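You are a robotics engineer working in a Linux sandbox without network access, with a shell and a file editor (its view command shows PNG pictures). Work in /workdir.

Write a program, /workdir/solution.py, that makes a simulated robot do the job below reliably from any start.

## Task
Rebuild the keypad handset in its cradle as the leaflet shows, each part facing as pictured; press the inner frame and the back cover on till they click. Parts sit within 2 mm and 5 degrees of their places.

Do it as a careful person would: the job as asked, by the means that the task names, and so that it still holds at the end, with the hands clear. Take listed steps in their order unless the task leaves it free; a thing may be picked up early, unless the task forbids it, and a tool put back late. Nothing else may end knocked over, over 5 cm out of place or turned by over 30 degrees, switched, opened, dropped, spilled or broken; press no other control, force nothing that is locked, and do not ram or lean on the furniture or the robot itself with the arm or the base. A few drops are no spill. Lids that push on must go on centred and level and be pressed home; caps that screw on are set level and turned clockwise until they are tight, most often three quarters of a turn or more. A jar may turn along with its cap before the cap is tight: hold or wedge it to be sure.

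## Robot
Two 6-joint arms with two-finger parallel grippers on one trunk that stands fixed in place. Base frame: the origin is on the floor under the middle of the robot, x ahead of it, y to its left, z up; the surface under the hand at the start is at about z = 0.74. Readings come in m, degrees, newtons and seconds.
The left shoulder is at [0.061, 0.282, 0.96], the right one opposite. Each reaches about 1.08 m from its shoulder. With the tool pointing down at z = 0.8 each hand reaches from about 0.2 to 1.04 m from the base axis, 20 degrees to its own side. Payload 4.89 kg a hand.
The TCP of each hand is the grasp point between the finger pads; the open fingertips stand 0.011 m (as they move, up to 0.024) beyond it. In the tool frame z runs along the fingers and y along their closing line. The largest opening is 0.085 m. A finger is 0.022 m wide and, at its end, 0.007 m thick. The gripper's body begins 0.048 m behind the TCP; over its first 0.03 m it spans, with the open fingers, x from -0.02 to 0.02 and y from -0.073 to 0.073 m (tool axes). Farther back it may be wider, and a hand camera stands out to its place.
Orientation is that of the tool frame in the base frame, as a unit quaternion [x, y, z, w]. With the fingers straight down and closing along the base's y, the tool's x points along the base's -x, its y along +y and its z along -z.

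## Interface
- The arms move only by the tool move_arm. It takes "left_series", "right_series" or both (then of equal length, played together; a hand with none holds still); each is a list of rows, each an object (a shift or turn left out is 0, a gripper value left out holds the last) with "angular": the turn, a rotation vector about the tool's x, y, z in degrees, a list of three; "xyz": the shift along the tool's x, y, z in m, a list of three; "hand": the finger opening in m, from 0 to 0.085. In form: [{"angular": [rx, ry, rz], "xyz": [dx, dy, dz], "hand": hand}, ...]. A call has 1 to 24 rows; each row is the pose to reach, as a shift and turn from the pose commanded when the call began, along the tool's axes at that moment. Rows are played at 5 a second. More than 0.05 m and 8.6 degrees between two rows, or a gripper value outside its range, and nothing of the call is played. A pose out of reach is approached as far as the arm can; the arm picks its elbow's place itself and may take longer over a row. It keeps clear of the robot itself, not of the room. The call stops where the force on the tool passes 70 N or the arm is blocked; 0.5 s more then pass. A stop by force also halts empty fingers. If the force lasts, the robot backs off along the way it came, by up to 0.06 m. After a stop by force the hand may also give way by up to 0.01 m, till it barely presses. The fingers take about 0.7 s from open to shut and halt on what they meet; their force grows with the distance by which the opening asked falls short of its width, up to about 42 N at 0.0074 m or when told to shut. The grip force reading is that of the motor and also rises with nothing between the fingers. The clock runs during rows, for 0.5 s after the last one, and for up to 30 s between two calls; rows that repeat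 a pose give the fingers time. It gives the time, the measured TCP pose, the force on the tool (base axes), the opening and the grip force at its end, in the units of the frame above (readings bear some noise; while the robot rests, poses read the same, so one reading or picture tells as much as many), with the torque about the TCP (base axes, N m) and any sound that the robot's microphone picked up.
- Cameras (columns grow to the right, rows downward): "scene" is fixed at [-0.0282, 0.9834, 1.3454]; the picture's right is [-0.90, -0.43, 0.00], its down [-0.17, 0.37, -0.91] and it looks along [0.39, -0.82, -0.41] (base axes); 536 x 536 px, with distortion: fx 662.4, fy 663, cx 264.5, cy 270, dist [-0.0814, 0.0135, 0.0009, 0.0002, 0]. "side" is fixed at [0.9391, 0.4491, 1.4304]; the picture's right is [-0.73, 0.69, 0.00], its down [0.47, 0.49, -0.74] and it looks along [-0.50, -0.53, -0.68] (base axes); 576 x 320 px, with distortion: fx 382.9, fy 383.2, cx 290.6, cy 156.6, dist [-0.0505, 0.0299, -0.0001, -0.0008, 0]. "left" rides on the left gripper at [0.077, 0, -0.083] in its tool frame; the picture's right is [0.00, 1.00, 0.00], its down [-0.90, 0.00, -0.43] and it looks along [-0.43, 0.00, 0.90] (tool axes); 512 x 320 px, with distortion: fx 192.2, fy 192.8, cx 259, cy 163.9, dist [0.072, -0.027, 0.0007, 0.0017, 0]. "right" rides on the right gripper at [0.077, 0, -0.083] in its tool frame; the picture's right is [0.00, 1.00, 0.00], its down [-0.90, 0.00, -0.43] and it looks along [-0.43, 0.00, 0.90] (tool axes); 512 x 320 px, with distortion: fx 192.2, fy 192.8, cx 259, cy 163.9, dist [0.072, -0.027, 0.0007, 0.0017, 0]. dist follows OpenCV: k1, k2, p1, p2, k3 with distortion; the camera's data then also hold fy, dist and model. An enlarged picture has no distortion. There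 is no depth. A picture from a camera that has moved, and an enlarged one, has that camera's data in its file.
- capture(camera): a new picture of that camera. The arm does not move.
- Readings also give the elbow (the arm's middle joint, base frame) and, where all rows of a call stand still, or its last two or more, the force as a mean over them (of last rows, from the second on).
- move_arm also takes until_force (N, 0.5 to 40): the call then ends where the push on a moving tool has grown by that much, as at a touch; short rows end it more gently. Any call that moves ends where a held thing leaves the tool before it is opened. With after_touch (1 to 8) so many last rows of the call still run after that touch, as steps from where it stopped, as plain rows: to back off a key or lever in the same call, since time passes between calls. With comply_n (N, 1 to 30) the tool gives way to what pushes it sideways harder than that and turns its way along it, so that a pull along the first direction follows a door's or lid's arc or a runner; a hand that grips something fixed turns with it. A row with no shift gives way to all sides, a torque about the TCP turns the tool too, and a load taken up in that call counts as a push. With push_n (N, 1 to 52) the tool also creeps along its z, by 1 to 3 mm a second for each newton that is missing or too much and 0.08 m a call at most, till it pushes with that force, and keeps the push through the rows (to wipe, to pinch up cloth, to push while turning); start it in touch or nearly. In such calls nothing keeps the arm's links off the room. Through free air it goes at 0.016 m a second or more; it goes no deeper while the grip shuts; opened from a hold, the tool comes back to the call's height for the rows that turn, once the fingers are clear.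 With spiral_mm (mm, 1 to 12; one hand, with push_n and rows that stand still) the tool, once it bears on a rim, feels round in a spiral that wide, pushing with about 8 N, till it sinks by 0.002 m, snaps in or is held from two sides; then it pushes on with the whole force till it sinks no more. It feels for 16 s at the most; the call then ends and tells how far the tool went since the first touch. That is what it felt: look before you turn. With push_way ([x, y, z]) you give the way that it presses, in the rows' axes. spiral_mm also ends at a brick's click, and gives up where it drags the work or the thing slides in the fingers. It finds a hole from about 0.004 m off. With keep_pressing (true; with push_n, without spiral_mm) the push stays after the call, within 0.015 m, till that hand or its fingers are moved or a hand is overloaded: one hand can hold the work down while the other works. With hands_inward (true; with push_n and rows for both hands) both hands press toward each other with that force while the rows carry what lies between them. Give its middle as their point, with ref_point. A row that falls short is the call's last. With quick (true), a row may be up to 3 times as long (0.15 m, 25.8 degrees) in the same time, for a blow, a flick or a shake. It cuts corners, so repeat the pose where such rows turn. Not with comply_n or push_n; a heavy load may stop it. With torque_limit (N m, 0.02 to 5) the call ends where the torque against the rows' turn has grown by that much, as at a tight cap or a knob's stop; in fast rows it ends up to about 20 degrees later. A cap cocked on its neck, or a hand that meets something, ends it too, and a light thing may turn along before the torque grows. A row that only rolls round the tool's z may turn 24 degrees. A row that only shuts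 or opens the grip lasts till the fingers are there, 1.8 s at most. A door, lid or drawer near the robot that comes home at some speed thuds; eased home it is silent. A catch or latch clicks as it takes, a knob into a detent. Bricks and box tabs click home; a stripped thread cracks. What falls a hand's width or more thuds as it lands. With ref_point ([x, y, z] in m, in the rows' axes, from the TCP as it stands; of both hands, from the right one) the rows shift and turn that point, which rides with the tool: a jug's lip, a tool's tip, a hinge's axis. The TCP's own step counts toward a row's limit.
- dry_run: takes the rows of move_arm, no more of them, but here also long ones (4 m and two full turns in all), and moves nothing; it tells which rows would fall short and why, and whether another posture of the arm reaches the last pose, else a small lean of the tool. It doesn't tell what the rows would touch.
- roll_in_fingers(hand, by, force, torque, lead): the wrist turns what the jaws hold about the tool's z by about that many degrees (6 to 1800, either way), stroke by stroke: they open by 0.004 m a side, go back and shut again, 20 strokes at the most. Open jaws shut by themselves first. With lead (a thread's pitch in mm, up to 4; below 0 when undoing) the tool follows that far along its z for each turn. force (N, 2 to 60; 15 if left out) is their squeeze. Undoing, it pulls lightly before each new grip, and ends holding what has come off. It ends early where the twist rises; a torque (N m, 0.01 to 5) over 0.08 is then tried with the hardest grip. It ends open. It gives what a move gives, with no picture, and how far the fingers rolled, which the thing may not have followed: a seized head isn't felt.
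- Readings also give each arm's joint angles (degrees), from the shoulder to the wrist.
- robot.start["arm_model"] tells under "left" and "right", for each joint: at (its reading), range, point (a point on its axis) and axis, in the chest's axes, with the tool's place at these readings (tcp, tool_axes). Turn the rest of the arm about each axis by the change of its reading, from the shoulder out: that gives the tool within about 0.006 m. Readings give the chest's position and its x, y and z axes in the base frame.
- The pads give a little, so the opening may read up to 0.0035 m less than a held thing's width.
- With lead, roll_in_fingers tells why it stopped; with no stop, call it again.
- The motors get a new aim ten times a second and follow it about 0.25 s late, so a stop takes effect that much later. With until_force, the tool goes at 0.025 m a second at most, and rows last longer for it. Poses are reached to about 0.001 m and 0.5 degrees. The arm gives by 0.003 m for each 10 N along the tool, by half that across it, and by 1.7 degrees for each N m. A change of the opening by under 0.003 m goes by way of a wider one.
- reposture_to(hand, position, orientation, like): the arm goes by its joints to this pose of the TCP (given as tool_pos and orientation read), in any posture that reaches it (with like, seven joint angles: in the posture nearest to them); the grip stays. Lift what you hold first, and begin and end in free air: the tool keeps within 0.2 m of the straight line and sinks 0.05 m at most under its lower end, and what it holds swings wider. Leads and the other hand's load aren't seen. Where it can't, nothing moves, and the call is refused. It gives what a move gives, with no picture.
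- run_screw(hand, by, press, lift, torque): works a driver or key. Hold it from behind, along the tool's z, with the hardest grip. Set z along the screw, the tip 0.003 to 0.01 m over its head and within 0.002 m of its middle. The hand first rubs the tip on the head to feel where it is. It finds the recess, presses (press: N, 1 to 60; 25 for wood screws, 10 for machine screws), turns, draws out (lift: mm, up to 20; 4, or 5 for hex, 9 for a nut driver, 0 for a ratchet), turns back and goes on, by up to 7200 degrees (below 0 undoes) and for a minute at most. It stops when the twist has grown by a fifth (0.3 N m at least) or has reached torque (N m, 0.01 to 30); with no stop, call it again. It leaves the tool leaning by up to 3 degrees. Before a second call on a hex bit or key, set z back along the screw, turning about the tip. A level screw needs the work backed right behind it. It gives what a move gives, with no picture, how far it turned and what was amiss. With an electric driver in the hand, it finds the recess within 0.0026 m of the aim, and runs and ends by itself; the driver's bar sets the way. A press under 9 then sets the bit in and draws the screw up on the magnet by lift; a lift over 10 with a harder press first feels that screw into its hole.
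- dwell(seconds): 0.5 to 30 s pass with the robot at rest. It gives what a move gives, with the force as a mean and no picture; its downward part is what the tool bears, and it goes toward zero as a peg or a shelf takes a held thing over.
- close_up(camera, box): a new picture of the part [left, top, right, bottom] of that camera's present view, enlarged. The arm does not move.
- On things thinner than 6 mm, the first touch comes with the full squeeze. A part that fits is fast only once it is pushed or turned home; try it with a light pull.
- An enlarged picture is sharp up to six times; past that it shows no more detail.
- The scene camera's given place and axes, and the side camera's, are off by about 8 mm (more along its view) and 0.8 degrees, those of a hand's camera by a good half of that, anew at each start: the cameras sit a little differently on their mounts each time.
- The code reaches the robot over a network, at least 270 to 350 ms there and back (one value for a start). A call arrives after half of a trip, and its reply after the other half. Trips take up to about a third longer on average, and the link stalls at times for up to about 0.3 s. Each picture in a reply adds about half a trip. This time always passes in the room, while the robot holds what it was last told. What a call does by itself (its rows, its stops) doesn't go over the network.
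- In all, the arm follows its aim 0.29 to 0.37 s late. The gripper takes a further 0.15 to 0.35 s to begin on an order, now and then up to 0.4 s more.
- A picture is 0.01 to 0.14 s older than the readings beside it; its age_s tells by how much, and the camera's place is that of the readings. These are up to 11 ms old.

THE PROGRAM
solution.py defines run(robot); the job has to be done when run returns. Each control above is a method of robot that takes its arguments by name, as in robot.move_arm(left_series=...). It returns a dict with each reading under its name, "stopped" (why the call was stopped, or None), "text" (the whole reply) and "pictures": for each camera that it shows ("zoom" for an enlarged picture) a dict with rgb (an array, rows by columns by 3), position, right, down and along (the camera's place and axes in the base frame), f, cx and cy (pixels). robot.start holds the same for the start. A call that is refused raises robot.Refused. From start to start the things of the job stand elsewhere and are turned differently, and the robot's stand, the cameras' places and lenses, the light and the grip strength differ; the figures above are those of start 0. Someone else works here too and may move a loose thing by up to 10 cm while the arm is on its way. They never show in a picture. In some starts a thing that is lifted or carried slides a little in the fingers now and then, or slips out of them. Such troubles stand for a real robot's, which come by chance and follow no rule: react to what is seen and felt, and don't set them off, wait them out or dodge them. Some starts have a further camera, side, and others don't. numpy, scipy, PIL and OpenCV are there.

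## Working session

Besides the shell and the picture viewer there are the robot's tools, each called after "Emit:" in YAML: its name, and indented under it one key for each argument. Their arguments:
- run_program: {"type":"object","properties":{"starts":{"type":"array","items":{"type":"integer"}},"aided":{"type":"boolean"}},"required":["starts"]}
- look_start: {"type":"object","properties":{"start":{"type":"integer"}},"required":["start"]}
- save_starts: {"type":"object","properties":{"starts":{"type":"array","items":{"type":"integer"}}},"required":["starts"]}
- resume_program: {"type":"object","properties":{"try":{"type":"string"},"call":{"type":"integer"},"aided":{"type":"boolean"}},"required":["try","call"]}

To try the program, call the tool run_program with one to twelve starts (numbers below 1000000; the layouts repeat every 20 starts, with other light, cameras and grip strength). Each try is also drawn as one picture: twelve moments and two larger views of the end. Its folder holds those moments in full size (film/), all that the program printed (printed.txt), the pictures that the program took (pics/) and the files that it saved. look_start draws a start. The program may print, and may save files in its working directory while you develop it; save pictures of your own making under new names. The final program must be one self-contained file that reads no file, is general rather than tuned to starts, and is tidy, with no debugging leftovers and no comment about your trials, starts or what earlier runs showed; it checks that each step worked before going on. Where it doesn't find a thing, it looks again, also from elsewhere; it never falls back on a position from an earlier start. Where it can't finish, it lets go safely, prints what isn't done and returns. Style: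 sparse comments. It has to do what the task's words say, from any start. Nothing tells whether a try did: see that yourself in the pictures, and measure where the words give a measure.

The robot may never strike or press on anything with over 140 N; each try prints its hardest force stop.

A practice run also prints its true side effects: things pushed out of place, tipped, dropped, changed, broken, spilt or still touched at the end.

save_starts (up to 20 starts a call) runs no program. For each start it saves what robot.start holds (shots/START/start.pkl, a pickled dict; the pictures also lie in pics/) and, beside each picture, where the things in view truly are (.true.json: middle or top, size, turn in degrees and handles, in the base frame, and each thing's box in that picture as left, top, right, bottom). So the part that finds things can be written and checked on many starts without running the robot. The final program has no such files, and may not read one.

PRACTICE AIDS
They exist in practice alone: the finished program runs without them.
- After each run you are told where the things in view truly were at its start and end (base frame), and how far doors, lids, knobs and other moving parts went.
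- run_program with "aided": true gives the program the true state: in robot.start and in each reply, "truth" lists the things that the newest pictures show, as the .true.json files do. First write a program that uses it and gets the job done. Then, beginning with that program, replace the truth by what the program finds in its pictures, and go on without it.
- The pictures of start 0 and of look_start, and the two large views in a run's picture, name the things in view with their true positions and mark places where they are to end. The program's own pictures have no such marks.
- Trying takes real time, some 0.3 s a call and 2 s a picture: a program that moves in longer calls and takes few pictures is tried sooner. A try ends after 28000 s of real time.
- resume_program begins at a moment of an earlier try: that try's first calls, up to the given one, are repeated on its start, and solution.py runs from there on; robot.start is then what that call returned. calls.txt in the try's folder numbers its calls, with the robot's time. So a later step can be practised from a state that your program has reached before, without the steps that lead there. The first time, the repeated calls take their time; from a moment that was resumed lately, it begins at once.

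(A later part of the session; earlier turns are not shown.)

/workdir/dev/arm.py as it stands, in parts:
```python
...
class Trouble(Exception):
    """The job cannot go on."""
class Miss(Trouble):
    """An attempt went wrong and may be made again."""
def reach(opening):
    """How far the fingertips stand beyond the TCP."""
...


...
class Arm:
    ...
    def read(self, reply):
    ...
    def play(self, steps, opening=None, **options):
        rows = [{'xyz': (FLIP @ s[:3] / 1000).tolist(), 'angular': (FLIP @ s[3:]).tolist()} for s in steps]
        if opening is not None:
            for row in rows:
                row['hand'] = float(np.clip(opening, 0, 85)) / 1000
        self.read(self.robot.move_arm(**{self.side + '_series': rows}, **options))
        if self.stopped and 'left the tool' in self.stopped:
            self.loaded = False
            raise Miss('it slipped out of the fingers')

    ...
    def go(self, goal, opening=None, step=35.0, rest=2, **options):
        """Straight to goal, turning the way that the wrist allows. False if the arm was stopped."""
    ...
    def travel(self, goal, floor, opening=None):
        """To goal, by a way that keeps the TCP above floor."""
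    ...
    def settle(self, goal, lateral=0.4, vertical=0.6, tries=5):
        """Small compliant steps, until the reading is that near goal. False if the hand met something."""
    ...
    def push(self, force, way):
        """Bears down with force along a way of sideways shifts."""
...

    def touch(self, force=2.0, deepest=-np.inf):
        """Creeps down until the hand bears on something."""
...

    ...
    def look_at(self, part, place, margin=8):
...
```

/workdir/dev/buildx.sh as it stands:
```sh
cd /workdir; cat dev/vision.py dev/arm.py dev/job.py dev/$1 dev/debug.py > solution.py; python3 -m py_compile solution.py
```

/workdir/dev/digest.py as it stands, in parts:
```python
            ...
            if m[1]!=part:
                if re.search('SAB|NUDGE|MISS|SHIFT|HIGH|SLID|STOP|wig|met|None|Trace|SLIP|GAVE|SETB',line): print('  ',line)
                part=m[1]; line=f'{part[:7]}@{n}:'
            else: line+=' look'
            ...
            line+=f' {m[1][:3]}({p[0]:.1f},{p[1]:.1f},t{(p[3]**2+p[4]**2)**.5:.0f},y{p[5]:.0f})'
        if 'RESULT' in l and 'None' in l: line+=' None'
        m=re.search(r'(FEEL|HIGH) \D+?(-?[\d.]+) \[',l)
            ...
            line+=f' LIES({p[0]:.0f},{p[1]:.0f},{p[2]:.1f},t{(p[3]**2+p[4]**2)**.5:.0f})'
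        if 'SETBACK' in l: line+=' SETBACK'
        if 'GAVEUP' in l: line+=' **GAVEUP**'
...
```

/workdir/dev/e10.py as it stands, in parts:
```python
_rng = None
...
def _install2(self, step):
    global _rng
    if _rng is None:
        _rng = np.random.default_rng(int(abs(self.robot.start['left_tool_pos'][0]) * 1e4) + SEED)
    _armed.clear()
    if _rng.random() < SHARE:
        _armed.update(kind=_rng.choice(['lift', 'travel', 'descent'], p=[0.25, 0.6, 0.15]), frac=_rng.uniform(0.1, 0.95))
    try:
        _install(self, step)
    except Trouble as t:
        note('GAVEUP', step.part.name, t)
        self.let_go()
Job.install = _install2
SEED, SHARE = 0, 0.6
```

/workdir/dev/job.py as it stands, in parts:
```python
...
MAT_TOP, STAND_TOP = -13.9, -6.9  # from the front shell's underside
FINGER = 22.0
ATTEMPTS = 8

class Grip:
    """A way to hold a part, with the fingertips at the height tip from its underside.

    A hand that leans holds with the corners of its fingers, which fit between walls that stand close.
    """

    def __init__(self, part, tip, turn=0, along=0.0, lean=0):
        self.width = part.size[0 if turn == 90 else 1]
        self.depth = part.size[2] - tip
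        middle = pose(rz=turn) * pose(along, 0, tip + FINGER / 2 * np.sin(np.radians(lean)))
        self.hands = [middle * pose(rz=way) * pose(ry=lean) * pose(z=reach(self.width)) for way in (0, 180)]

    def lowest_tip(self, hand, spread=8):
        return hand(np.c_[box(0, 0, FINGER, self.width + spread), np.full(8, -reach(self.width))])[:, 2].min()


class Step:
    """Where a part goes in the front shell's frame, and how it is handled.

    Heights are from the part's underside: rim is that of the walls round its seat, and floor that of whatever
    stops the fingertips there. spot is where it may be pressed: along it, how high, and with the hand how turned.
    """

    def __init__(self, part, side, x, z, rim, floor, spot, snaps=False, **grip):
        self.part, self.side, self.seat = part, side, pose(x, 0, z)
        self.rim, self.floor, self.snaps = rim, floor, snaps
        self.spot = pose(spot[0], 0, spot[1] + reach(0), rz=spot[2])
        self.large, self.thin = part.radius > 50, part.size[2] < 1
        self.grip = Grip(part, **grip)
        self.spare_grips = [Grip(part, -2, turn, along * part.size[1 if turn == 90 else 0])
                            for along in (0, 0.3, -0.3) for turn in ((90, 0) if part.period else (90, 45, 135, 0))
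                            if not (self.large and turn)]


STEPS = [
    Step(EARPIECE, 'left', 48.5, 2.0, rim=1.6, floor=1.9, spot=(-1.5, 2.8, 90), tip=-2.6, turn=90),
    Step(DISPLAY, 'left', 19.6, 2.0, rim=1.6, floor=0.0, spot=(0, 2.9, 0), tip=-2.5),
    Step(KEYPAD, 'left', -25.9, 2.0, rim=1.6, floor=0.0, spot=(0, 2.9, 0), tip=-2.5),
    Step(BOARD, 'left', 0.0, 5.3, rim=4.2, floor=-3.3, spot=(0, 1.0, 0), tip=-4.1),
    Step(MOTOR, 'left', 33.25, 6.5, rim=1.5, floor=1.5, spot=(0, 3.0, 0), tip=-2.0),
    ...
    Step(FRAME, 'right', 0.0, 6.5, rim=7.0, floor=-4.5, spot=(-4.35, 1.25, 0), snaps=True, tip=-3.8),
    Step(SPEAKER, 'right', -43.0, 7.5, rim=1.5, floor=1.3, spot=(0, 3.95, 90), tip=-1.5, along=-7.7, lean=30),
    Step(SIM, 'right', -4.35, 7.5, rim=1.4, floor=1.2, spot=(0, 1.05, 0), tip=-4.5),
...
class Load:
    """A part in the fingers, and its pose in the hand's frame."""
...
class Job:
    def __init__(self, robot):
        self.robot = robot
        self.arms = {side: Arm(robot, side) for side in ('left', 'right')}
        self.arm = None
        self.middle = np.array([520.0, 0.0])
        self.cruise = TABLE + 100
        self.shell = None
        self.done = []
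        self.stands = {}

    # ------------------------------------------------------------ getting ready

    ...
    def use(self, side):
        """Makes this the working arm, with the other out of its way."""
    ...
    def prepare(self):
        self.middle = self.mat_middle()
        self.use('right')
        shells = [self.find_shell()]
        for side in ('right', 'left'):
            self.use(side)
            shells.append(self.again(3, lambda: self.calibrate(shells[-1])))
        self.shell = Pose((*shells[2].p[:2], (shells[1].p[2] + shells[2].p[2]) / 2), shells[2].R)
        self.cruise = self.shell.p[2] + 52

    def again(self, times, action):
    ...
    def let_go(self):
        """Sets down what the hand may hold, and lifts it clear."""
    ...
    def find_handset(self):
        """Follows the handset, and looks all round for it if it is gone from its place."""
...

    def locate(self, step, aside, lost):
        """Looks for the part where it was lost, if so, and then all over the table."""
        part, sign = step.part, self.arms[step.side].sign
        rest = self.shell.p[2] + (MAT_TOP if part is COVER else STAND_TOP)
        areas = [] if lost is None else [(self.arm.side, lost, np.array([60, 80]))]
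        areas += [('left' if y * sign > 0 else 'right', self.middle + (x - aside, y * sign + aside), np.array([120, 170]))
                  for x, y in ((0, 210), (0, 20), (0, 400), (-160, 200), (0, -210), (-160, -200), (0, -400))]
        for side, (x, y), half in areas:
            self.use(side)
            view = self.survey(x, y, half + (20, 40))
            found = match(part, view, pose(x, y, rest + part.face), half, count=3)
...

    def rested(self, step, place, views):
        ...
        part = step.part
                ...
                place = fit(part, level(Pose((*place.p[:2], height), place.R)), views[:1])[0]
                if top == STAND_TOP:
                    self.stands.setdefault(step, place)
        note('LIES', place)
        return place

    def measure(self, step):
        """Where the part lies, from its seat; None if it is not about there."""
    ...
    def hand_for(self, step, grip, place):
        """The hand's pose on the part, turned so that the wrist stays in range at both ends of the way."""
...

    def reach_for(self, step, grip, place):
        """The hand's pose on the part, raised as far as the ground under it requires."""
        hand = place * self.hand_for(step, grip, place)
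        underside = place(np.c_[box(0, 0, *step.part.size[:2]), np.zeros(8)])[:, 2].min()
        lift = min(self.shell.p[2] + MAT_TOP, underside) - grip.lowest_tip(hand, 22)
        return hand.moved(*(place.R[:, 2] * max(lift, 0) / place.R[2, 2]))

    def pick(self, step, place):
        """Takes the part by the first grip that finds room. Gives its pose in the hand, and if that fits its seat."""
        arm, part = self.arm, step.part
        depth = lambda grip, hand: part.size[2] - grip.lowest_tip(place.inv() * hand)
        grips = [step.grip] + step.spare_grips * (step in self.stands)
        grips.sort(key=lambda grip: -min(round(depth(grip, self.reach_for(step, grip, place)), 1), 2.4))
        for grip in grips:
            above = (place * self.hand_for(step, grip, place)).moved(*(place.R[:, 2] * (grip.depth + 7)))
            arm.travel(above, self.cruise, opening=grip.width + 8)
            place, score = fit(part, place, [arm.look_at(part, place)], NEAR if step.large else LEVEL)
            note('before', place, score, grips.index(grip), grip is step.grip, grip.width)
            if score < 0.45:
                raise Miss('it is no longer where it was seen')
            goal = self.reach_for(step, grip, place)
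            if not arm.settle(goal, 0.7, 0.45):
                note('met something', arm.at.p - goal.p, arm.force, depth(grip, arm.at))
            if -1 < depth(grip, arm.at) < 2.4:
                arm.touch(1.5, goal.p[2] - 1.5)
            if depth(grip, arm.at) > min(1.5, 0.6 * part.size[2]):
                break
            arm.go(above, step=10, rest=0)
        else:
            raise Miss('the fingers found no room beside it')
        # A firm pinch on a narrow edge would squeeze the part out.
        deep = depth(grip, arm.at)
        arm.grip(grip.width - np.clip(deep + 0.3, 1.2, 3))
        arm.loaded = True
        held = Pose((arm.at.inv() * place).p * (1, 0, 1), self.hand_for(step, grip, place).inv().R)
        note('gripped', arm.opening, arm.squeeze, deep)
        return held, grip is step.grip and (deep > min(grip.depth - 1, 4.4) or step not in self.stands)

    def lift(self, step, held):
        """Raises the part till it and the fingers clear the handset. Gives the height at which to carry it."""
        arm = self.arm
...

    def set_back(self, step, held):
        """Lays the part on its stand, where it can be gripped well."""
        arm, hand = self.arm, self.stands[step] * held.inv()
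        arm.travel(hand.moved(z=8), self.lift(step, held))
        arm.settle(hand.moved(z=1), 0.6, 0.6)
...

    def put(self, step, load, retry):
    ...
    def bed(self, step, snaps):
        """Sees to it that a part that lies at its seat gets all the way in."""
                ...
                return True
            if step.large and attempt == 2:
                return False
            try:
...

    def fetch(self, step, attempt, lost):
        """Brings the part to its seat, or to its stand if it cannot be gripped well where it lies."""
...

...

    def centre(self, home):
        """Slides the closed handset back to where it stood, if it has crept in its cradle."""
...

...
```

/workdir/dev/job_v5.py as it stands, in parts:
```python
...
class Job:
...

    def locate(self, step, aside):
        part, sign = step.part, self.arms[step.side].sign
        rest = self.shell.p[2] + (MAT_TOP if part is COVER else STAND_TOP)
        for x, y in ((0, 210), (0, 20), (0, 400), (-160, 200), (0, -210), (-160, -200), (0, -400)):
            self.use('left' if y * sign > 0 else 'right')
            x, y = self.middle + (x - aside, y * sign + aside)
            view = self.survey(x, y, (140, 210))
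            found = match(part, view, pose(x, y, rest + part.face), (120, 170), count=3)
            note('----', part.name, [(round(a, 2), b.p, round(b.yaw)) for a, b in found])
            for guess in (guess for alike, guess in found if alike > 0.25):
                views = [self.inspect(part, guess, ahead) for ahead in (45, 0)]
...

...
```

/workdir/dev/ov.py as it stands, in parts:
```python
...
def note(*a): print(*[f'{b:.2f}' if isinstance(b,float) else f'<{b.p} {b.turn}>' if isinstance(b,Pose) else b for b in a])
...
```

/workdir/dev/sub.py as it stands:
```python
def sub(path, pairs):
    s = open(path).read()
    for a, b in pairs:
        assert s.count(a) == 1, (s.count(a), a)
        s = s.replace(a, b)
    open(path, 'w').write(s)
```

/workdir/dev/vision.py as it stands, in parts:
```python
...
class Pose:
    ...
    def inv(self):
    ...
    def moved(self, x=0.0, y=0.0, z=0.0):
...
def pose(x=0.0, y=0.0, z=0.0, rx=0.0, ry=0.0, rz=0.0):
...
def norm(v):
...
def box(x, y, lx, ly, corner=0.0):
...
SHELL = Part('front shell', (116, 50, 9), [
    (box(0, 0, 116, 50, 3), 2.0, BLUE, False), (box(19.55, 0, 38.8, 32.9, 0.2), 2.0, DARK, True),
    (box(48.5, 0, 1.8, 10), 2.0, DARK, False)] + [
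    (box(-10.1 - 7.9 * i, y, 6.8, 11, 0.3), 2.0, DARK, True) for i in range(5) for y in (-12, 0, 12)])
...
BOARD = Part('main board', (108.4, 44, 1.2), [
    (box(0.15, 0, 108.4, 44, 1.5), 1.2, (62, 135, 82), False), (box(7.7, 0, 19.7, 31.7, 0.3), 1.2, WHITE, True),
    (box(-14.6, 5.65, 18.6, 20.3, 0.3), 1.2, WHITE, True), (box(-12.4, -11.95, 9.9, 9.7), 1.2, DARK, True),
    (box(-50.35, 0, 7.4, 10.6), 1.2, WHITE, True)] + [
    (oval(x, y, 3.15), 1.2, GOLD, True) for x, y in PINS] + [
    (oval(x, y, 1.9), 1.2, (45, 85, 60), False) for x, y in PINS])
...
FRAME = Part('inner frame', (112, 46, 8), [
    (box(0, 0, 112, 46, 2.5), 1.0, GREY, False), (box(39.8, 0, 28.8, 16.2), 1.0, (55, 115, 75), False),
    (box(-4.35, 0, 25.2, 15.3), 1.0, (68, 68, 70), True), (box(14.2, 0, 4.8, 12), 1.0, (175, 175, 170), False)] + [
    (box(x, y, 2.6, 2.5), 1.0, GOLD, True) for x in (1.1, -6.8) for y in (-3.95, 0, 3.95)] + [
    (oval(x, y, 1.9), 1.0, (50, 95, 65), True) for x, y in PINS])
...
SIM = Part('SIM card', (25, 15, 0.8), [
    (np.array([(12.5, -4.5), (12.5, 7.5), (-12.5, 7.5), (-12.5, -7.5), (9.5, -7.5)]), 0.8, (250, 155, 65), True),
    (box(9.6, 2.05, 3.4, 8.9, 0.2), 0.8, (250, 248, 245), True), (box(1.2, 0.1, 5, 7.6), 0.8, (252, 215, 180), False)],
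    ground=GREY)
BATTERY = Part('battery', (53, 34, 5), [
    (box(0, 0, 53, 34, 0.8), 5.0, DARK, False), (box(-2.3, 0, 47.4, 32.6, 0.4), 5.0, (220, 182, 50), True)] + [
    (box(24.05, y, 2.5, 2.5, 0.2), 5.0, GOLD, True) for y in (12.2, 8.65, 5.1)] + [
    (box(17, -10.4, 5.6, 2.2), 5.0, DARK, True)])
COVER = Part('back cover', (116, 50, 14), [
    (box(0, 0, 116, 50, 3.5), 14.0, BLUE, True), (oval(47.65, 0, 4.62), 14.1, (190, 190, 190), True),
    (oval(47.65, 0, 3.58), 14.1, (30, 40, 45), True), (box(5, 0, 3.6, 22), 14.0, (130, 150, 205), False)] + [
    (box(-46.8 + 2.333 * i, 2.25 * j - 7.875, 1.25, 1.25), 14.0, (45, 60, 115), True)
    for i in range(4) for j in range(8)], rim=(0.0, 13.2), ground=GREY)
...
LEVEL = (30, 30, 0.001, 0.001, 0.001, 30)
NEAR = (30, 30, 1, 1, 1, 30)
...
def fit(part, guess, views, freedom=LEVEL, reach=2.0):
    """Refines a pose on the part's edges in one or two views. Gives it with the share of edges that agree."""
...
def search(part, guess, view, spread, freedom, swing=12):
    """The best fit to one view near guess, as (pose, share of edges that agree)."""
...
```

```bash
cd /workdir && cp dev/job.py dev/job_v6.py && cp dev/arm.py dev/arm_v6.py && python3 - <<'EOF'
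exec(open('/workdir/dev/sub.py').read())
s=open('/workdir/dev/job.py').read()
def between(a,b): 
    i=s.index(a); return s[i:s.index(b,i)]
sub('/workdir/dev/job.py', [
(between('class Grip:','class Step:'), '''class Grip:
    """A way to hold a part, with the fingertips at the height tip from its underside.

    A hand that leans holds with the corners of its fingers, which catch a thin edge and fit between close walls.
    A part that lies rolled is held askew between upright fingers; base is then its level pose on its lower edge.
    """

    def __init__(self, part, tip, turn=0, along=0.0, lean=0, roll=0.0):
        across = part.size[0 if turn == 90 else 1]
        cos, sin = np.cos(np.radians(roll)), np.sin(np.radians(roll))
        self.width = across * cos + part.face * abs(sin)
        self.base = (pose(rz=turn) * pose(rx=-roll) * pose(0, -part.face / 2 * sin, -across / 2 * abs(sin))
                     * pose(rz=-turn))
        self.tip, self.least = tip, 0.5 if lean else 1.5
        hand = (pose(2, ry=lean) * pose(-FINGER / 2) if lean else pose()) * pose(z=reach(self.width))
        self.hands = [pose(rz=turn) * pose(along, 0, tip, rz=way) * hand for way in (0, 180)]

    def lowest_tip(self, hand, spread=8):
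        return hand(np.c_[box(0, 0, FINGER, self.width + spread), np.full(8, -reach(self.width))])[:, 2].min()


'''),
(between('        self.spare_grips = [','\n\nSTEPS'), '''
    def spare_grips(self, place):
        """Ways to take the part from where it has fallen."""
        turns = (0,) if self.large else (90, 0) if self.part.period else (90, 45, 135, 0)
        rolls = [np.degrees(np.arctan2(*(place * pose(rz=turn)).R[2, 1:])) for turn in turns]
        return [Grip(self.part, -2, turn, share * self.part.size[1 if turn == 90 else 0], 12, roll)
                for share in (0, 0.3, -0.3) for turn, roll in zip(turns, rolls)]
'''),
("tip=-1.5, along=-7.7, lean=30)","tip=-1.5, lean=30)"),
(between('    def locate(self','            self.use(side)'), '''    def locate(self, step, aside):
        """Looks for the part where it left the hand, if it has, and then all over the table."""
        part, sign = step.part, self.arms[step.side].sign
        rest = self.shell.p[2] + (MAT_TOP if part is COVER else STAND_TOP)
        areas = [] if self.lost is None else [(self.lost, np.array([60, 80]))]
        areas += [(self.middle + (x - aside, y * sign + aside), np.array([120, 170]))
                  for x, y in ((0, 210), (0, 20), (0, 400), (-160, 200), (0, -210), (-160, -200), (0, -400))]
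        for (x, y), half in areas:
            side = 'left' if y - self.middle[1] + 100 * sign > 0 else 'right'
'''),
(between("                if top == STAND_TOP:","        note('LIES'"), ""),
("        note('LIES', place)\n","        note('LIES', place)\n        if part is COVER or abs(place.p[2] - self.shell.p[2] - STAND_TOP) < 0.1:\n            self.stands.setdefault(step, place)\n"),
(between('    def reach_for(self','    def lift(self'), '''    def reach_for(self, step, grip, place):
        """The hand's pose on the part, raised as far as the ground under it requires."""
        base = place * grip.base
        hand = base * self.hand_for(step, grip, base)
        underside = place(np.c_[box(0, 0, *step.part.size[:2]), np.zeros(8)])[:, 2].min()
        lift = min(self.shell.p[2] + MAT_TOP, underside) - grip.lowest_tip(hand, 22)
        return hand.moved(*(base.R[:, 2] * max(lift, 0) / base.R[2, 2]))

    def pick(self, step, grip, place):
        """Tries to take the part by this grip. Gives its pose in the hand, or None if the fingers find no room."""
        arm, part = self.arm, step.part
        depth = lambda hand: part.face - grip.lowest_tip((place * grip.base).inv() * hand)
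        goal = self.reach_for(step, grip, place)
        if depth(goal) < grip.least:
            return None
        clear = place(np.c_[box(0, 0, *part.size[:2]), np.full(8, part.size[2])]) @ (place * grip.base).R[:, 2]
        above = goal * pose(z=clear.max() + 7 - grip.lowest_tip(Pose(R=(place * grip.base).R.T) * goal))
        arm.travel(above, self.cruise, opening=grip.width + 8)
        place, score = fit(part, place, [arm.look_at(part, place)], NEAR if step.large else LEVEL)
        note('before', place, score, grip is step.grip, grip.width)
        if score < 0.45:
            raise Miss('it is no longer where it was seen')
        goal = self.reach_for(step, grip, place)
        if not arm.settle(goal, 0.7, 0.45):
            note('met something', arm.at.p - goal.p, arm.force, depth(arm.at))
        if -1 < depth(arm.at) < 2.4:
            arm.touch(1.5, goal.p[2] - 1.5)
        if depth(arm.at) > grip.least:
            # A firm pinch on a narrow edge would squeeze the part out.
            arm.grip(grip.width - np.clip(depth(arm.at) + 0.3, 2.2, 3))
            note('gripped', arm.opening, arm.squeeze, depth(arm.at))
            if arm.squeeze > 2:
                arm.loaded = True
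                base = place * grip.base
                return Pose((arm.at.inv() * base).p * (1, 0, 1), self.hand_for(step, grip, base).inv().R)
            arm.grip(grip.width + 8)
        arm.go(above, step=10, rest=0)

    def drag(self, step, place):
        """Draws the part away from the handset under the fingertips, to make room beside it."""
        arm, aside = self.arm, (self.shell.inv() * place).p[1]
        if abs(aside) < SHELL.size[1] / 2:
            return
        spot = pose(*place((0, 0, step.part.face)), rz=self.shell.yaw).moved(z=reach(0))
        arm.travel(spot.moved(z=15), self.cruise, opening=0)
        arm.touch(2, spot.p[2] - 3)
        note('DRAG', arm.at.p - spot.p, arm.force)
        arm.push(3, np.outer(np.arange(1, 21) * np.sign(aside), self.shell.R[:2, 1]))
        note('dragged', arm.at.p - spot.p, arm.force)
        arm.go(arm.at.moved(z=25), step=8, rest=0)

'''),
("        arm.travel(hand.moved(z=8), self.lift(step, held))","        arm.travel(hand.moved(z=10), self.lift(step, held))"),
("            if step.large and attempt == 2:\n","            if (step.large and attempt == 2) or norm(off.p[:2]) > 7:\n"),
(between('    def fetch(self','    def centre(self'), '''    def fetch(self, step, attempt):
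        """Brings the part to its seat, or to its stand if it cannot be gripped well where it lies."""
        self.use(step.side)
        off = self.measure(step) if attempt else None
        if off is None:
            if not (attempt and step.large):
                self.find_handset()
            place = self.locate(step, 25 * (attempt % 3))
        elif step.thin and norm(off.p[:2]) < 5:
            return
        else:
            place = self.shell * step.seat * off
        for grip in [step.grip] + step.spare_grips(place):
            held = self.pick(step, grip, place)
            if held is not None:
                break
        else:
            return self.drag(step, place)
        try:
            deep = grip.lowest_tip(held.inv()) < max(grip.tip + 1, step.part.face - 4.4)
            if grip is step.grip and (deep or step not in self.stands):
                self.put(step, Load(self.arm, step, held), attempt > 0)
            else:
                self.set_back(step, held)
        finally:
            self.lost = self.arm.at.p[:2]

    def install(self, step):
        snaps, self.lost = {arm: arm.snaps for arm in self.arms.values()}, None
        for attempt in range(ATTEMPTS):
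            try:
                self.fetch(step, attempt)
            except Miss as miss:
                note('MISS', miss)
                self.let_go()
            if self.again(3, lambda: self.bed(step, snaps[self.arm])):
                return
        raise Trouble(f'the {step.part.name} could not be brought into its place')

'''),
("        self.stands = {}\n","        self.stands = {}\n        self.lost = None\n"),
])
sub('/workdir/dev/arm.py', [("  # DEBUG",""),("        if self.stopped and 'left the tool' in self.stopped:","        if self.loaded and 'left the tool' in (self.stopped or ''):")])
EOF
grep -n "stands" dev/job.py
```

```text
147:        self.stands = {}
329:            self.stands.setdefault(step, place)
409:        arm, hand = self.arm, self.stands[step] * held.inv()
551:            if grip is step.grip and (deep or step not in self.stands):
```

```bash
cd /workdir && python3 - <<'EOF'
exec(open('/workdir/dev/sub.py').read())
s=open('/workdir/dev/job.py').read()
def between(a,b): 
    i=s.index(a); return s[i:s.index(b,i)]
sub('/workdir/dev/job.py', [
(between("        clear = place(","        arm.travel(above, self.cruise"), '''        top = grip.base.inv()(np.c_[box(0, 0, *part.size[:2]), np.full(8, part.size[2])])[:, 2].max()
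        above = goal.moved(*((place * grip.base).R[:, 2] * (top - part.face + depth(goal) + 7)))
'''),
("            if grip is step.grip and (deep or step not in self.stands):","            if (grip is step.grip and deep) or step not in self.stands:")])
sub('/workdir/dev/digest.py', [("        if 'SETBACK' in l:","""        m=re.search(r'gripped ([\\d.]+) ([\\d.]+) ([\\d.]+)',l)
        if m and ('SLIP' in line or 'MISS' in line): line+=f' g{float(m[1]):.0f}/{float(m[2]):.0f}N/d{float(m[3]):.1f}'
        if 'DRAG' in l: line+=f' DRAG@{n}'
        if 'SETBACK' in l:"""),("    print('  ',line)\n","    print('  ',line)\n") if False else ("line+=' None'","line+=' -'")])
sub('/workdir/dev/e10.py', [("if _rng.random() < SHARE:","if _rng.random() < SHARE and step.part in ONLY:"),("p=[0.25, 0.6, 0.15]","p=KINDS"),("frac=_rng.uniform(0.1, 0.95)","frac=_rng.uniform(0.2, 0.9)"),
("SEED, SHARE = 0, 0.6","SEED, SHARE, KINDS = 1, 1.0, [0, 1, 0]\nONLY = (BOARD, FRAME, SIM, BATTERY, COVER)\nSTEPS[:] = [s for s in STEPS if s.part in ONLY]\nATTEMPTS = 6")])
EOF
cat runs/02[7-9]*/log.txt runs/030*/log.txt | grep gripped | awk '{print int($5+0.5), $6, $7}' | sort -k2 -n | awk '$3>2.7' | head -12 | tr '\n' ';'; sh dev/buildx.sh e10.py
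```

```text
43 0.00 2.79;43 0.00 2.87;43 0.00 3.00;43 0.00 3.34;44 0.00 3.45;43 0.10 2.85;43 0.10 3.14;43 0.10 3.15;43 0.10 3.17;43 0.10 3.24;43 0.10 3.44;43 0.10 3.53;
```

Emit:
run_program:
  starts: [40,41,42,43,44,45,46,47]
  aided: true

```text
start 40: the program ran to its end; ended at 1381 s after 666 calls; force stops 0; side effects: none; picture: runs/033_start40/film.png
truly, at the start (base frame, m): white keypad middle [0.463, 0.145, 0.756], turned -90.0 degrees; silver display middle [0.563, 0.145, 0.756], turned -90.0 degrees; small black earpiece middle [0.588, 0.215, 0.756], turned -90.0 degrees; green main board middle [0.513, 0.295, 0.756], turned -90.0 degrees; square phone camera middle [0.513, 0.215, 0.758], turned -90.0 degrees; round vibration motor middle [0.438, 0.215, 0.757], turned -90.0 degrees; gold loudspeaker middle [0.593, -0.12, 0.757], turned -90.0 degrees; orange sim card middle [0.528, -0.12, 0.755], turned -90.0 degrees; yellow battery middle [0.443, -0.12, 0.758], turned -90.0 degrees; grey inner frame middle [0.513, -0.045, 0.759], turned -90.0 degrees; blue back cover middle [0.537, -0.291, 0.753], turned -26.0 degrees; blue front shell middle [0.513, 0.05, 0.767], turned -90.0 degrees; aluminium cradle middle [0.513, 0.05, 0.757], turned -90.0 degrees; green work board middle [0.513, 0.05, 0.747], turned -90.0 degrees; keypad phone leaflet middle [0.803, -0.01, 0.873], turned -85.0 degrees
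truly, at the end (base frame, m): white keypad middle [0.463, 0.145, 0.756], turned -90.0 degrees; silver display middle [0.563, 0.145, 0.756], turned -90.0 degrees; small black earpiece middle [0.588, 0.215, 0.756], turned -90.0 degrees; green main board middle [0.513, 0.05, 0.768], turned -90.0 degrees; square phone camera middle [0.513, 0.206, 0.751], turned -91.0 degrees; round vibration motor middle [0.438, 0.215, 0.757], turned -90.0 degrees; gold loudspeaker middle [0.593, -0.12, 0.757], turned -90.0 degrees; orange sim card middle [0.528, -0.12, 0.755], turned -90.0 degrees; yellow battery middle [0.443, -0.12, 0.758], turned -90.0 degrees; grey inner frame middle [0.514, -0.003, 0.76], turned -90.0 degrees; blue back cover middle [0.513, 0.05, 0.771], turned -90.0 degrees

start 41: the program ran to its end; ended at 2153 s after 1174 calls; force stops 0; side effects: none; picture: runs/033_start41/film.png
truly, at the start (base frame, m): white keypad middle [0.363, 0.145, 0.756], turned -90.0 degrees; silver display middle [0.463, 0.145, 0.756], turned -90.0 degrees; small black earpiece middle [0.488, 0.215, 0.756], turned -90.0 degrees; green main board middle [0.413, 0.295, 0.756], turned -90.0 degrees; square phone camera middle [0.413, 0.215, 0.758], turned -90.0 degrees; round vibration motor middle [0.338, 0.215, 0.757], turned -90.0 degrees; gold loudspeaker middle [0.493, -0.12, 0.757], turned -90.0 degrees; orange sim card middle [0.428, -0.12, 0.755], turned -90.0 degrees; yellow battery middle [0.343, -0.12, 0.758], turned -90.0 degrees; grey inner frame middle [0.413, -0.045, 0.759], turned -90.0 degrees; blue back cover middle [0.399, -0.234, 0.755], turned 8.0 degrees; keypad phone leaflet middle [0.706, -0.022, 0.873], turned -103.0 degrees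; blue front shell middle [0.413, 0.05, 0.767], turned -90.0 degrees; aluminium cradle middle [0.413, 0.05, 0.757], turned -90.0 degrees; green work board middle [0.413, 0.05, 0.747], turned -90.0 degrees
truly, at the end (base frame, m): white keypad middle [0.365, 0.147, 0.756], turned -88.0 degrees; silver display middle [0.464, 0.147, 0.756], turned -90.0 degrees; small black earpiece middle [0.488, 0.215, 0.756], turned -90.0 degrees; green main board middle [0.413, 0.051, 0.768], turned -90.0 degrees; square phone camera middle [0.43, 0.232, 0.751], turned -33.0 degrees; round vibration motor middle [0.338, 0.215, 0.757], turned -90.0 degrees; gold loudspeaker middle [0.493, -0.12, 0.757], turned -90.0 degrees; orange sim card middle [0.461, -0.112, 0.748], turned -78.0 degrees; yellow battery middle [0.409, 0.051, 0.771], turned -90.0 degrees; grey inner frame middle [0.416, -0.004, 0.76], turned -90.0 degrees; blue back cover middle [0.413, 0.051, 0.771], turned -90.0 degrees; keypad phone leaflet middle [0.706, -0.022, 0.873], turned -103.0 degrees

start 42: the program ran to its end; ended at 1919 s after 1138 calls; force stops 0; side effects: none; picture: runs/033_start42/film.png
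truly, at the start (base frame, m): white keypad middle [0.363, 0.045, 0.756], turned -90.0 degrees; silver display middle [0.463, 0.045, 0.756], turned -90.0 degrees; small black earpiece middle [0.488, 0.115, 0.756], turned -90.0 degrees; green main board middle [0.413, 0.195, 0.756], turned -90.0 degrees; square phone camera middle [0.413, 0.115, 0.758], turned -90.0 degrees; round vibration motor middle [0.338, 0.115, 0.757], turned -90.0 degrees; gold loudspeaker middle [0.493, -0.22, 0.757], turned -90.0 degrees; orange sim card middle [0.428, -0.22, 0.755], turned -90.0 degrees; yellow battery middle [0.343, -0.22, 0.758], turned -90.0 degrees; grey inner frame middle [0.413, -0.145, 0.759], turned -90.0 degrees; blue back cover middle [0.345, -0.334, 0.755], turned -4.0 degrees; keypad phone leaflet middle [0.717, -0.092, 0.873], turned -89.0 degrees; blue front shell middle [0.413, -0.05, 0.767], turned -90.0 degrees; aluminium cradle middle [0.413, -0.05, 0.757], turned -90.0 degrees; green work board middle [0.413, -0.05, 0.747], turned -90.0 degrees; yellow spares carton middle [0.917, -0.522, 0.815], turned -86.0 degrees
truly, at the end (base frame, m): white keypad middle [0.363, 0.045, 0.756], turned -90.0 degrees; silver display middle [0.463, 0.045, 0.756], turned -90.0 degrees; small black earpiece middle [0.488, 0.115, 0.756], turned -90.0 degrees; green main board middle [0.413, -0.05, 0.768], turned -90.0 degrees; square phone camera middle [0.413, 0.115, 0.758], turned -90.0 degrees; round vibration motor middle [0.338, 0.115, 0.757], turned -90.0 degrees; gold loudspeaker middle [0.493, -0.22, 0.757], turned -90.0 degrees; orange sim card middle [0.433, -0.218, 0.755], turned -88.0 degrees; yellow battery middle [0.409, -0.05, 0.771], turned -89.0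 degrees; grey inner frame middle [0.414, -0.105, 0.76], turned -90.0 degrees; blue back cover middle [0.414, -0.049, 0.771], turned -90.0 degrees

start 43: the program ran to its end; ended at 2060 s after 889 calls; force stops 0; side effects: none; picture: runs/033_start43/film.png
truly, at the start (base frame, m): white keypad middle [0.363, 0.145, 0.756], turned -90.0 degrees; silver display middle [0.463, 0.145, 0.756], turned -90.0 degrees; small black earpiece middle [0.488, 0.215, 0.756], turned -90.0 degrees; green main board middle [0.413, 0.295, 0.756], turned -90.0 degrees; square phone camera middle [0.413, 0.215, 0.758], turned -90.0 degrees; round vibration motor middle [0.338, 0.215, 0.757], turned -90.0 degrees; gold loudspeaker middle [0.493, -0.12, 0.757], turned -90.0 degrees; orange sim card middle [0.428, -0.12, 0.755], turned -90.0 degrees; yellow battery middle [0.343, -0.12, 0.758], turned -90.0 degrees; grey inner frame middle [0.413, -0.045, 0.759], turned -90.0 degrees; blue back cover middle [0.431, -0.182, 0.755], turned 84.0 degrees; keypad phone leaflet middle [0.713, 0.087, 0.873], turned -79.0 degrees; blue front shell middle [0.413, 0.05, 0.767], turned -90.0 degrees; aluminium cradle middle [0.413, 0.05, 0.757], turned -90.0 degrees; green work board middle [0.413, 0.05, 0.747], turned -90.0 degrees
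truly, at the end (base frame, m): white keypad middle [0.363, 0.144, 0.756], turned -91.0 degrees; silver display middle [0.463, 0.144, 0.756], turned -91.0 degrees; small black earpiece middle [0.488, 0.215, 0.756], turned -90.0 degrees; green main board middle [0.413, 0.05, 0.768], turned -90.0 degrees; square phone camera middle [0.413, 0.232, 0.751], turned 89.0 degrees; round vibration motor middle [0.338, 0.215, 0.757], turned -90.0 degrees; gold loudspeaker middle [0.493, -0.12, 0.757], turned -90.0 degrees; orange sim card middle [0.413, 0.01, 0.755], turned -91.0 degrees; yellow battery middle [0.409, 0.051, 0.774], turned -90.0 degrees; grey inner frame middle [0.414, 0.05, 0.772], turned -90.0 degrees; blue back cover middle [0.414, 0.05, 0.771], turned -90.0 degrees

start 44: the program ran to its end; ended at 1015 s after 509 calls; force stops 0; side effects: none; picture: runs/033_start44/film.png
truly, at the start (base frame, m): white keypad middle [0.413, 0.145, 0.756], turned -90.0 degrees; silver display middle [0.513, 0.145, 0.756], turned -90.0 degrees; small black earpiece middle [0.538, 0.215, 0.756], turned -90.0 degrees; green main board middle [0.463, 0.295, 0.756], turned -90.0 degrees; square phone camera middle [0.463, 0.215, 0.758], turned -90.0 degrees; round vibration motor middle [0.388, 0.215, 0.757], turned -90.0 degrees; gold loudspeaker middle [0.543, -0.12, 0.757], turned -90.0 degrees; orange sim card middle [0.478, -0.12, 0.755], turned -90.0 degrees; yellow battery middle [0.393, -0.12, 0.758], turned -90.0 degrees; grey inner frame middle [0.463, -0.045, 0.759], turned -90.0 degrees; blue back cover middle [0.51, -0.283, 0.753], turned 69.0 degrees; keypad phone leaflet middle [0.733, 0.128, 0.873], turned -88.0 degrees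; blue front shell middle [0.463, 0.05, 0.767], turned -90.0 degrees; aluminium cradle middle [0.463, 0.05, 0.757], turned -90.0 degrees; green work board middle [0.463, 0.05, 0.747], turned -90.0 degrees
truly, at the end (base frame, m): white keypad middle [0.413, 0.145, 0.756], turned -90.0 degrees; silver display middle [0.513, 0.145, 0.756], turned -90.0 degrees; small black earpiece middle [0.538, 0.215, 0.756], turned -90.0 degrees; green main board middle [0.464, 0.05, 0.768], turned -90.0 degrees; square phone camera middle [0.46, 0.191, 0.751], turned -33.0 degrees; round vibration motor middle [0.388, 0.215, 0.757], turned -90.0 degrees; gold loudspeaker middle [0.546, -0.119, 0.757], turned -88.0 degrees; orange sim card middle [0.459, 0.05, 0.77], turned -90.0 degrees; yellow battery middle [0.459, 0.05, 0.774], turned -90.0 degrees; grey inner frame middle [0.463, 0.051, 0.772], turned -90.0 degrees; blue back cover middle [0.463, 0.051, 0.771], turned -90.0 degrees; keypad phone leaflet middle [0.733, 0.128, 0.873], turned -88.0 degrees

start 45: the program ran to its end; ended at 1165 s after 602 calls; force stops 0; side effects: none; picture: runs/033_start45/film.png
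truly, at the start (base frame, m): white keypad middle [0.413, 0.045, 0.756], turned -90.0 degrees; silver display middle [0.513, 0.045, 0.756], turned -90.0 degrees; small black earpiece middle [0.538, 0.115, 0.756], turned -90.0 degrees; green main board middle [0.463, 0.195, 0.756], turned -90.0 degrees; square phone camera middle [0.463, 0.115, 0.758], turned -90.0 degrees; round vibration motor middle [0.388, 0.115, 0.757], turned -90.0 degrees; gold loudspeaker middle [0.543, -0.22, 0.757], turned -90.0 degrees; orange sim card middle [0.478, -0.22, 0.755], turned -90.0 degrees; yellow battery middle [0.393, -0.22, 0.758], turned -90.0 degrees; grey inner frame middle [0.463, -0.145, 0.759], turned -90.0 degrees; blue back cover middle [0.568, -0.333, 0.755], turned 1.0 degrees; keypad phone leaflet middle [0.758, -0.028, 0.873], turned -94.0 degrees; yellow spares carton middle [0.967, -0.522, 0.815], turned -86.0 degrees; blue front shell middle [0.463, -0.05, 0.767], turned -90.0 degrees; aluminium cradle middle [0.463, -0.05, 0.757], turned -90.0 degrees; green work board middle [0.463, -0.05, 0.747], turned -90.0 degrees
truly, at the end (base frame, m): white keypad middle [0.412, 0.07, 0.754], turned -96.0 degrees; silver display middle [0.505, 0.049, 0.756], turned -100.0 degrees; small black earpiece middle [0.538, 0.115, 0.756], turned -90.0 degrees; green main board middle [0.463, 0.195, 0.756], turned -90.0 degrees; square phone camera middle [0.452, 0.125, 0.753], turned -151.0 degrees; round vibration motor middle [0.388, 0.123, 0.753], turned -86.0 degrees; gold loudspeaker middle [0.543, -0.22, 0.757], turned -90.0 degrees; yellow battery middle [0.459, -0.05, 0.774], turned -90.0 degrees; grey inner frame middle [0.464, -0.049, 0.772], turned -90.0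 degrees; blue back cover middle [0.464, -0.049, 0.771], turned -90.0 degrees

start 46: the program ran to its end; ended at 1045 s after 522 calls; force stops 0; side effects: none; picture: runs/033_start46/film.png
truly, at the start (base frame, m): white keypad middle [0.563, 0.145, 0.756], turned -90.0 degrees; silver display middle [0.663, 0.145, 0.756], turned -90.0 degrees; small black earpiece middle [0.688, 0.215, 0.756], turned -90.0 degrees; green main board middle [0.613, 0.295, 0.756], turned -90.0 degrees; square phone camera middle [0.613, 0.215, 0.758], turned -90.0 degrees; round vibration motor middle [0.538, 0.215, 0.757], turned -90.0 degrees; gold loudspeaker middle [0.693, -0.12, 0.757], turned -90.0 degrees; orange sim card middle [0.628, -0.12, 0.755], turned -90.0 degrees; yellow battery middle [0.543, -0.12, 0.758], turned -90.0 degrees; grey inner frame middle [0.613, -0.045, 0.759], turned -90.0 degrees; blue back cover middle [0.632, -0.281, 0.754], turned -125.0 degrees; blue front shell middle [0.613, 0.05, 0.767], turned -90.0 degrees; aluminium cradle middle [0.613, 0.05, 0.757], turned -90.0 degrees; green work board middle [0.613, 0.05, 0.747], turned -90.0 degrees; keypad phone leaflet middle [0.875, 0.06, 0.873], turned -88.0 degrees
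truly, at the end (base frame, m): white keypad middle [0.56, 0.145, 0.756], turned -77.0 degrees; silver display middle [0.654, 0.175, 0.753], turned -75.0 degrees; small black earpiece middle [0.688, 0.215, 0.756], turned -90.0 degrees; green main board middle [0.614, 0.05, 0.768], turned -90.0 degrees; square phone camera middle [0.613, 0.215, 0.758], turned -90.0 degrees; round vibration motor middle [0.538, 0.215, 0.757], turned -90.0 degrees; gold loudspeaker middle [0.693, -0.12, 0.757], turned -90.0 degrees; orange sim card middle [0.609, 0.05, 0.77], turned -90.0 degrees; yellow battery middle [0.609, 0.05, 0.774], turned -90.0 degrees; grey inner frame middle [0.614, 0.051, 0.772], turned -90.0 degrees; blue back cover middle [0.614, 0.051, 0.771], turned -90.0 degrees

start 47: the program ran to its end; ended at 1842 s after 934 calls; force stops 0; side effects: none; picture: runs/033_start47/film.png
truly, at the start (base frame, m): white keypad middle [0.363, 0.145, 0.756], turned -90.0 degrees; silver display middle [0.463, 0.145, 0.756], turned -90.0 degrees; small black earpiece middle [0.488, 0.215, 0.756], turned -90.0 degrees; green main board middle [0.413, 0.295, 0.756], turned -90.0 degrees; square phone camera middle [0.413, 0.215, 0.758], turned -90.0 degrees; round vibration motor middle [0.338, 0.215, 0.757], turned -90.0 degrees; gold loudspeaker middle [0.493, -0.12, 0.757], turned -90.0 degrees; orange sim card middle [0.428, -0.12, 0.755], turned -90.0 degrees; yellow battery middle [0.343, -0.12, 0.758], turned -90.0 degrees; grey inner frame middle [0.413, -0.045, 0.759], turned -90.0 degrees; blue back cover middle [0.369, -0.265, 0.755], turned -170.0 degrees; keypad phone leaflet middle [0.703, 0.076, 0.873], turned -91.0 degrees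; yellow spares carton middle [0.917, -0.422, 0.815], turned -86.0 degrees; white spares carton middle [0.92, -0.415, 0.785], turned -93.0 degrees; teal spares carton middle [0.918, -0.42, 0.755], turned -88.0 degrees; blue front shell middle [0.413, 0.05, 0.767], turned -90.0 degrees
truly, at the end (base frame, m): white keypad middle [0.363, 0.145, 0.756], turned -90.0 degrees; silver display middle [0.463, 0.145, 0.756], turned -90.0 degrees; small black earpiece middle [0.488, 0.215, 0.756], turned -90.0 degrees; green main board middle [0.413, 0.104, 0.757], turned -90.0 degrees; square phone camera middle [0.413, 0.215, 0.758], turned -90.0 degrees; round vibration motor middle [0.338, 0.215, 0.757], turned -90.0 degrees; gold loudspeaker middle [0.493, -0.12, 0.757], turned -90.0 degrees; yellow battery middle [0.392, 0.001, 0.765], turned -89.0 degrees; grey inner frame middle [0.414, 0.05, 0.772], turned -90.0 degrees; blue back cover middle [0.414, 0.05, 0.771], turned -90.0 degrees
```

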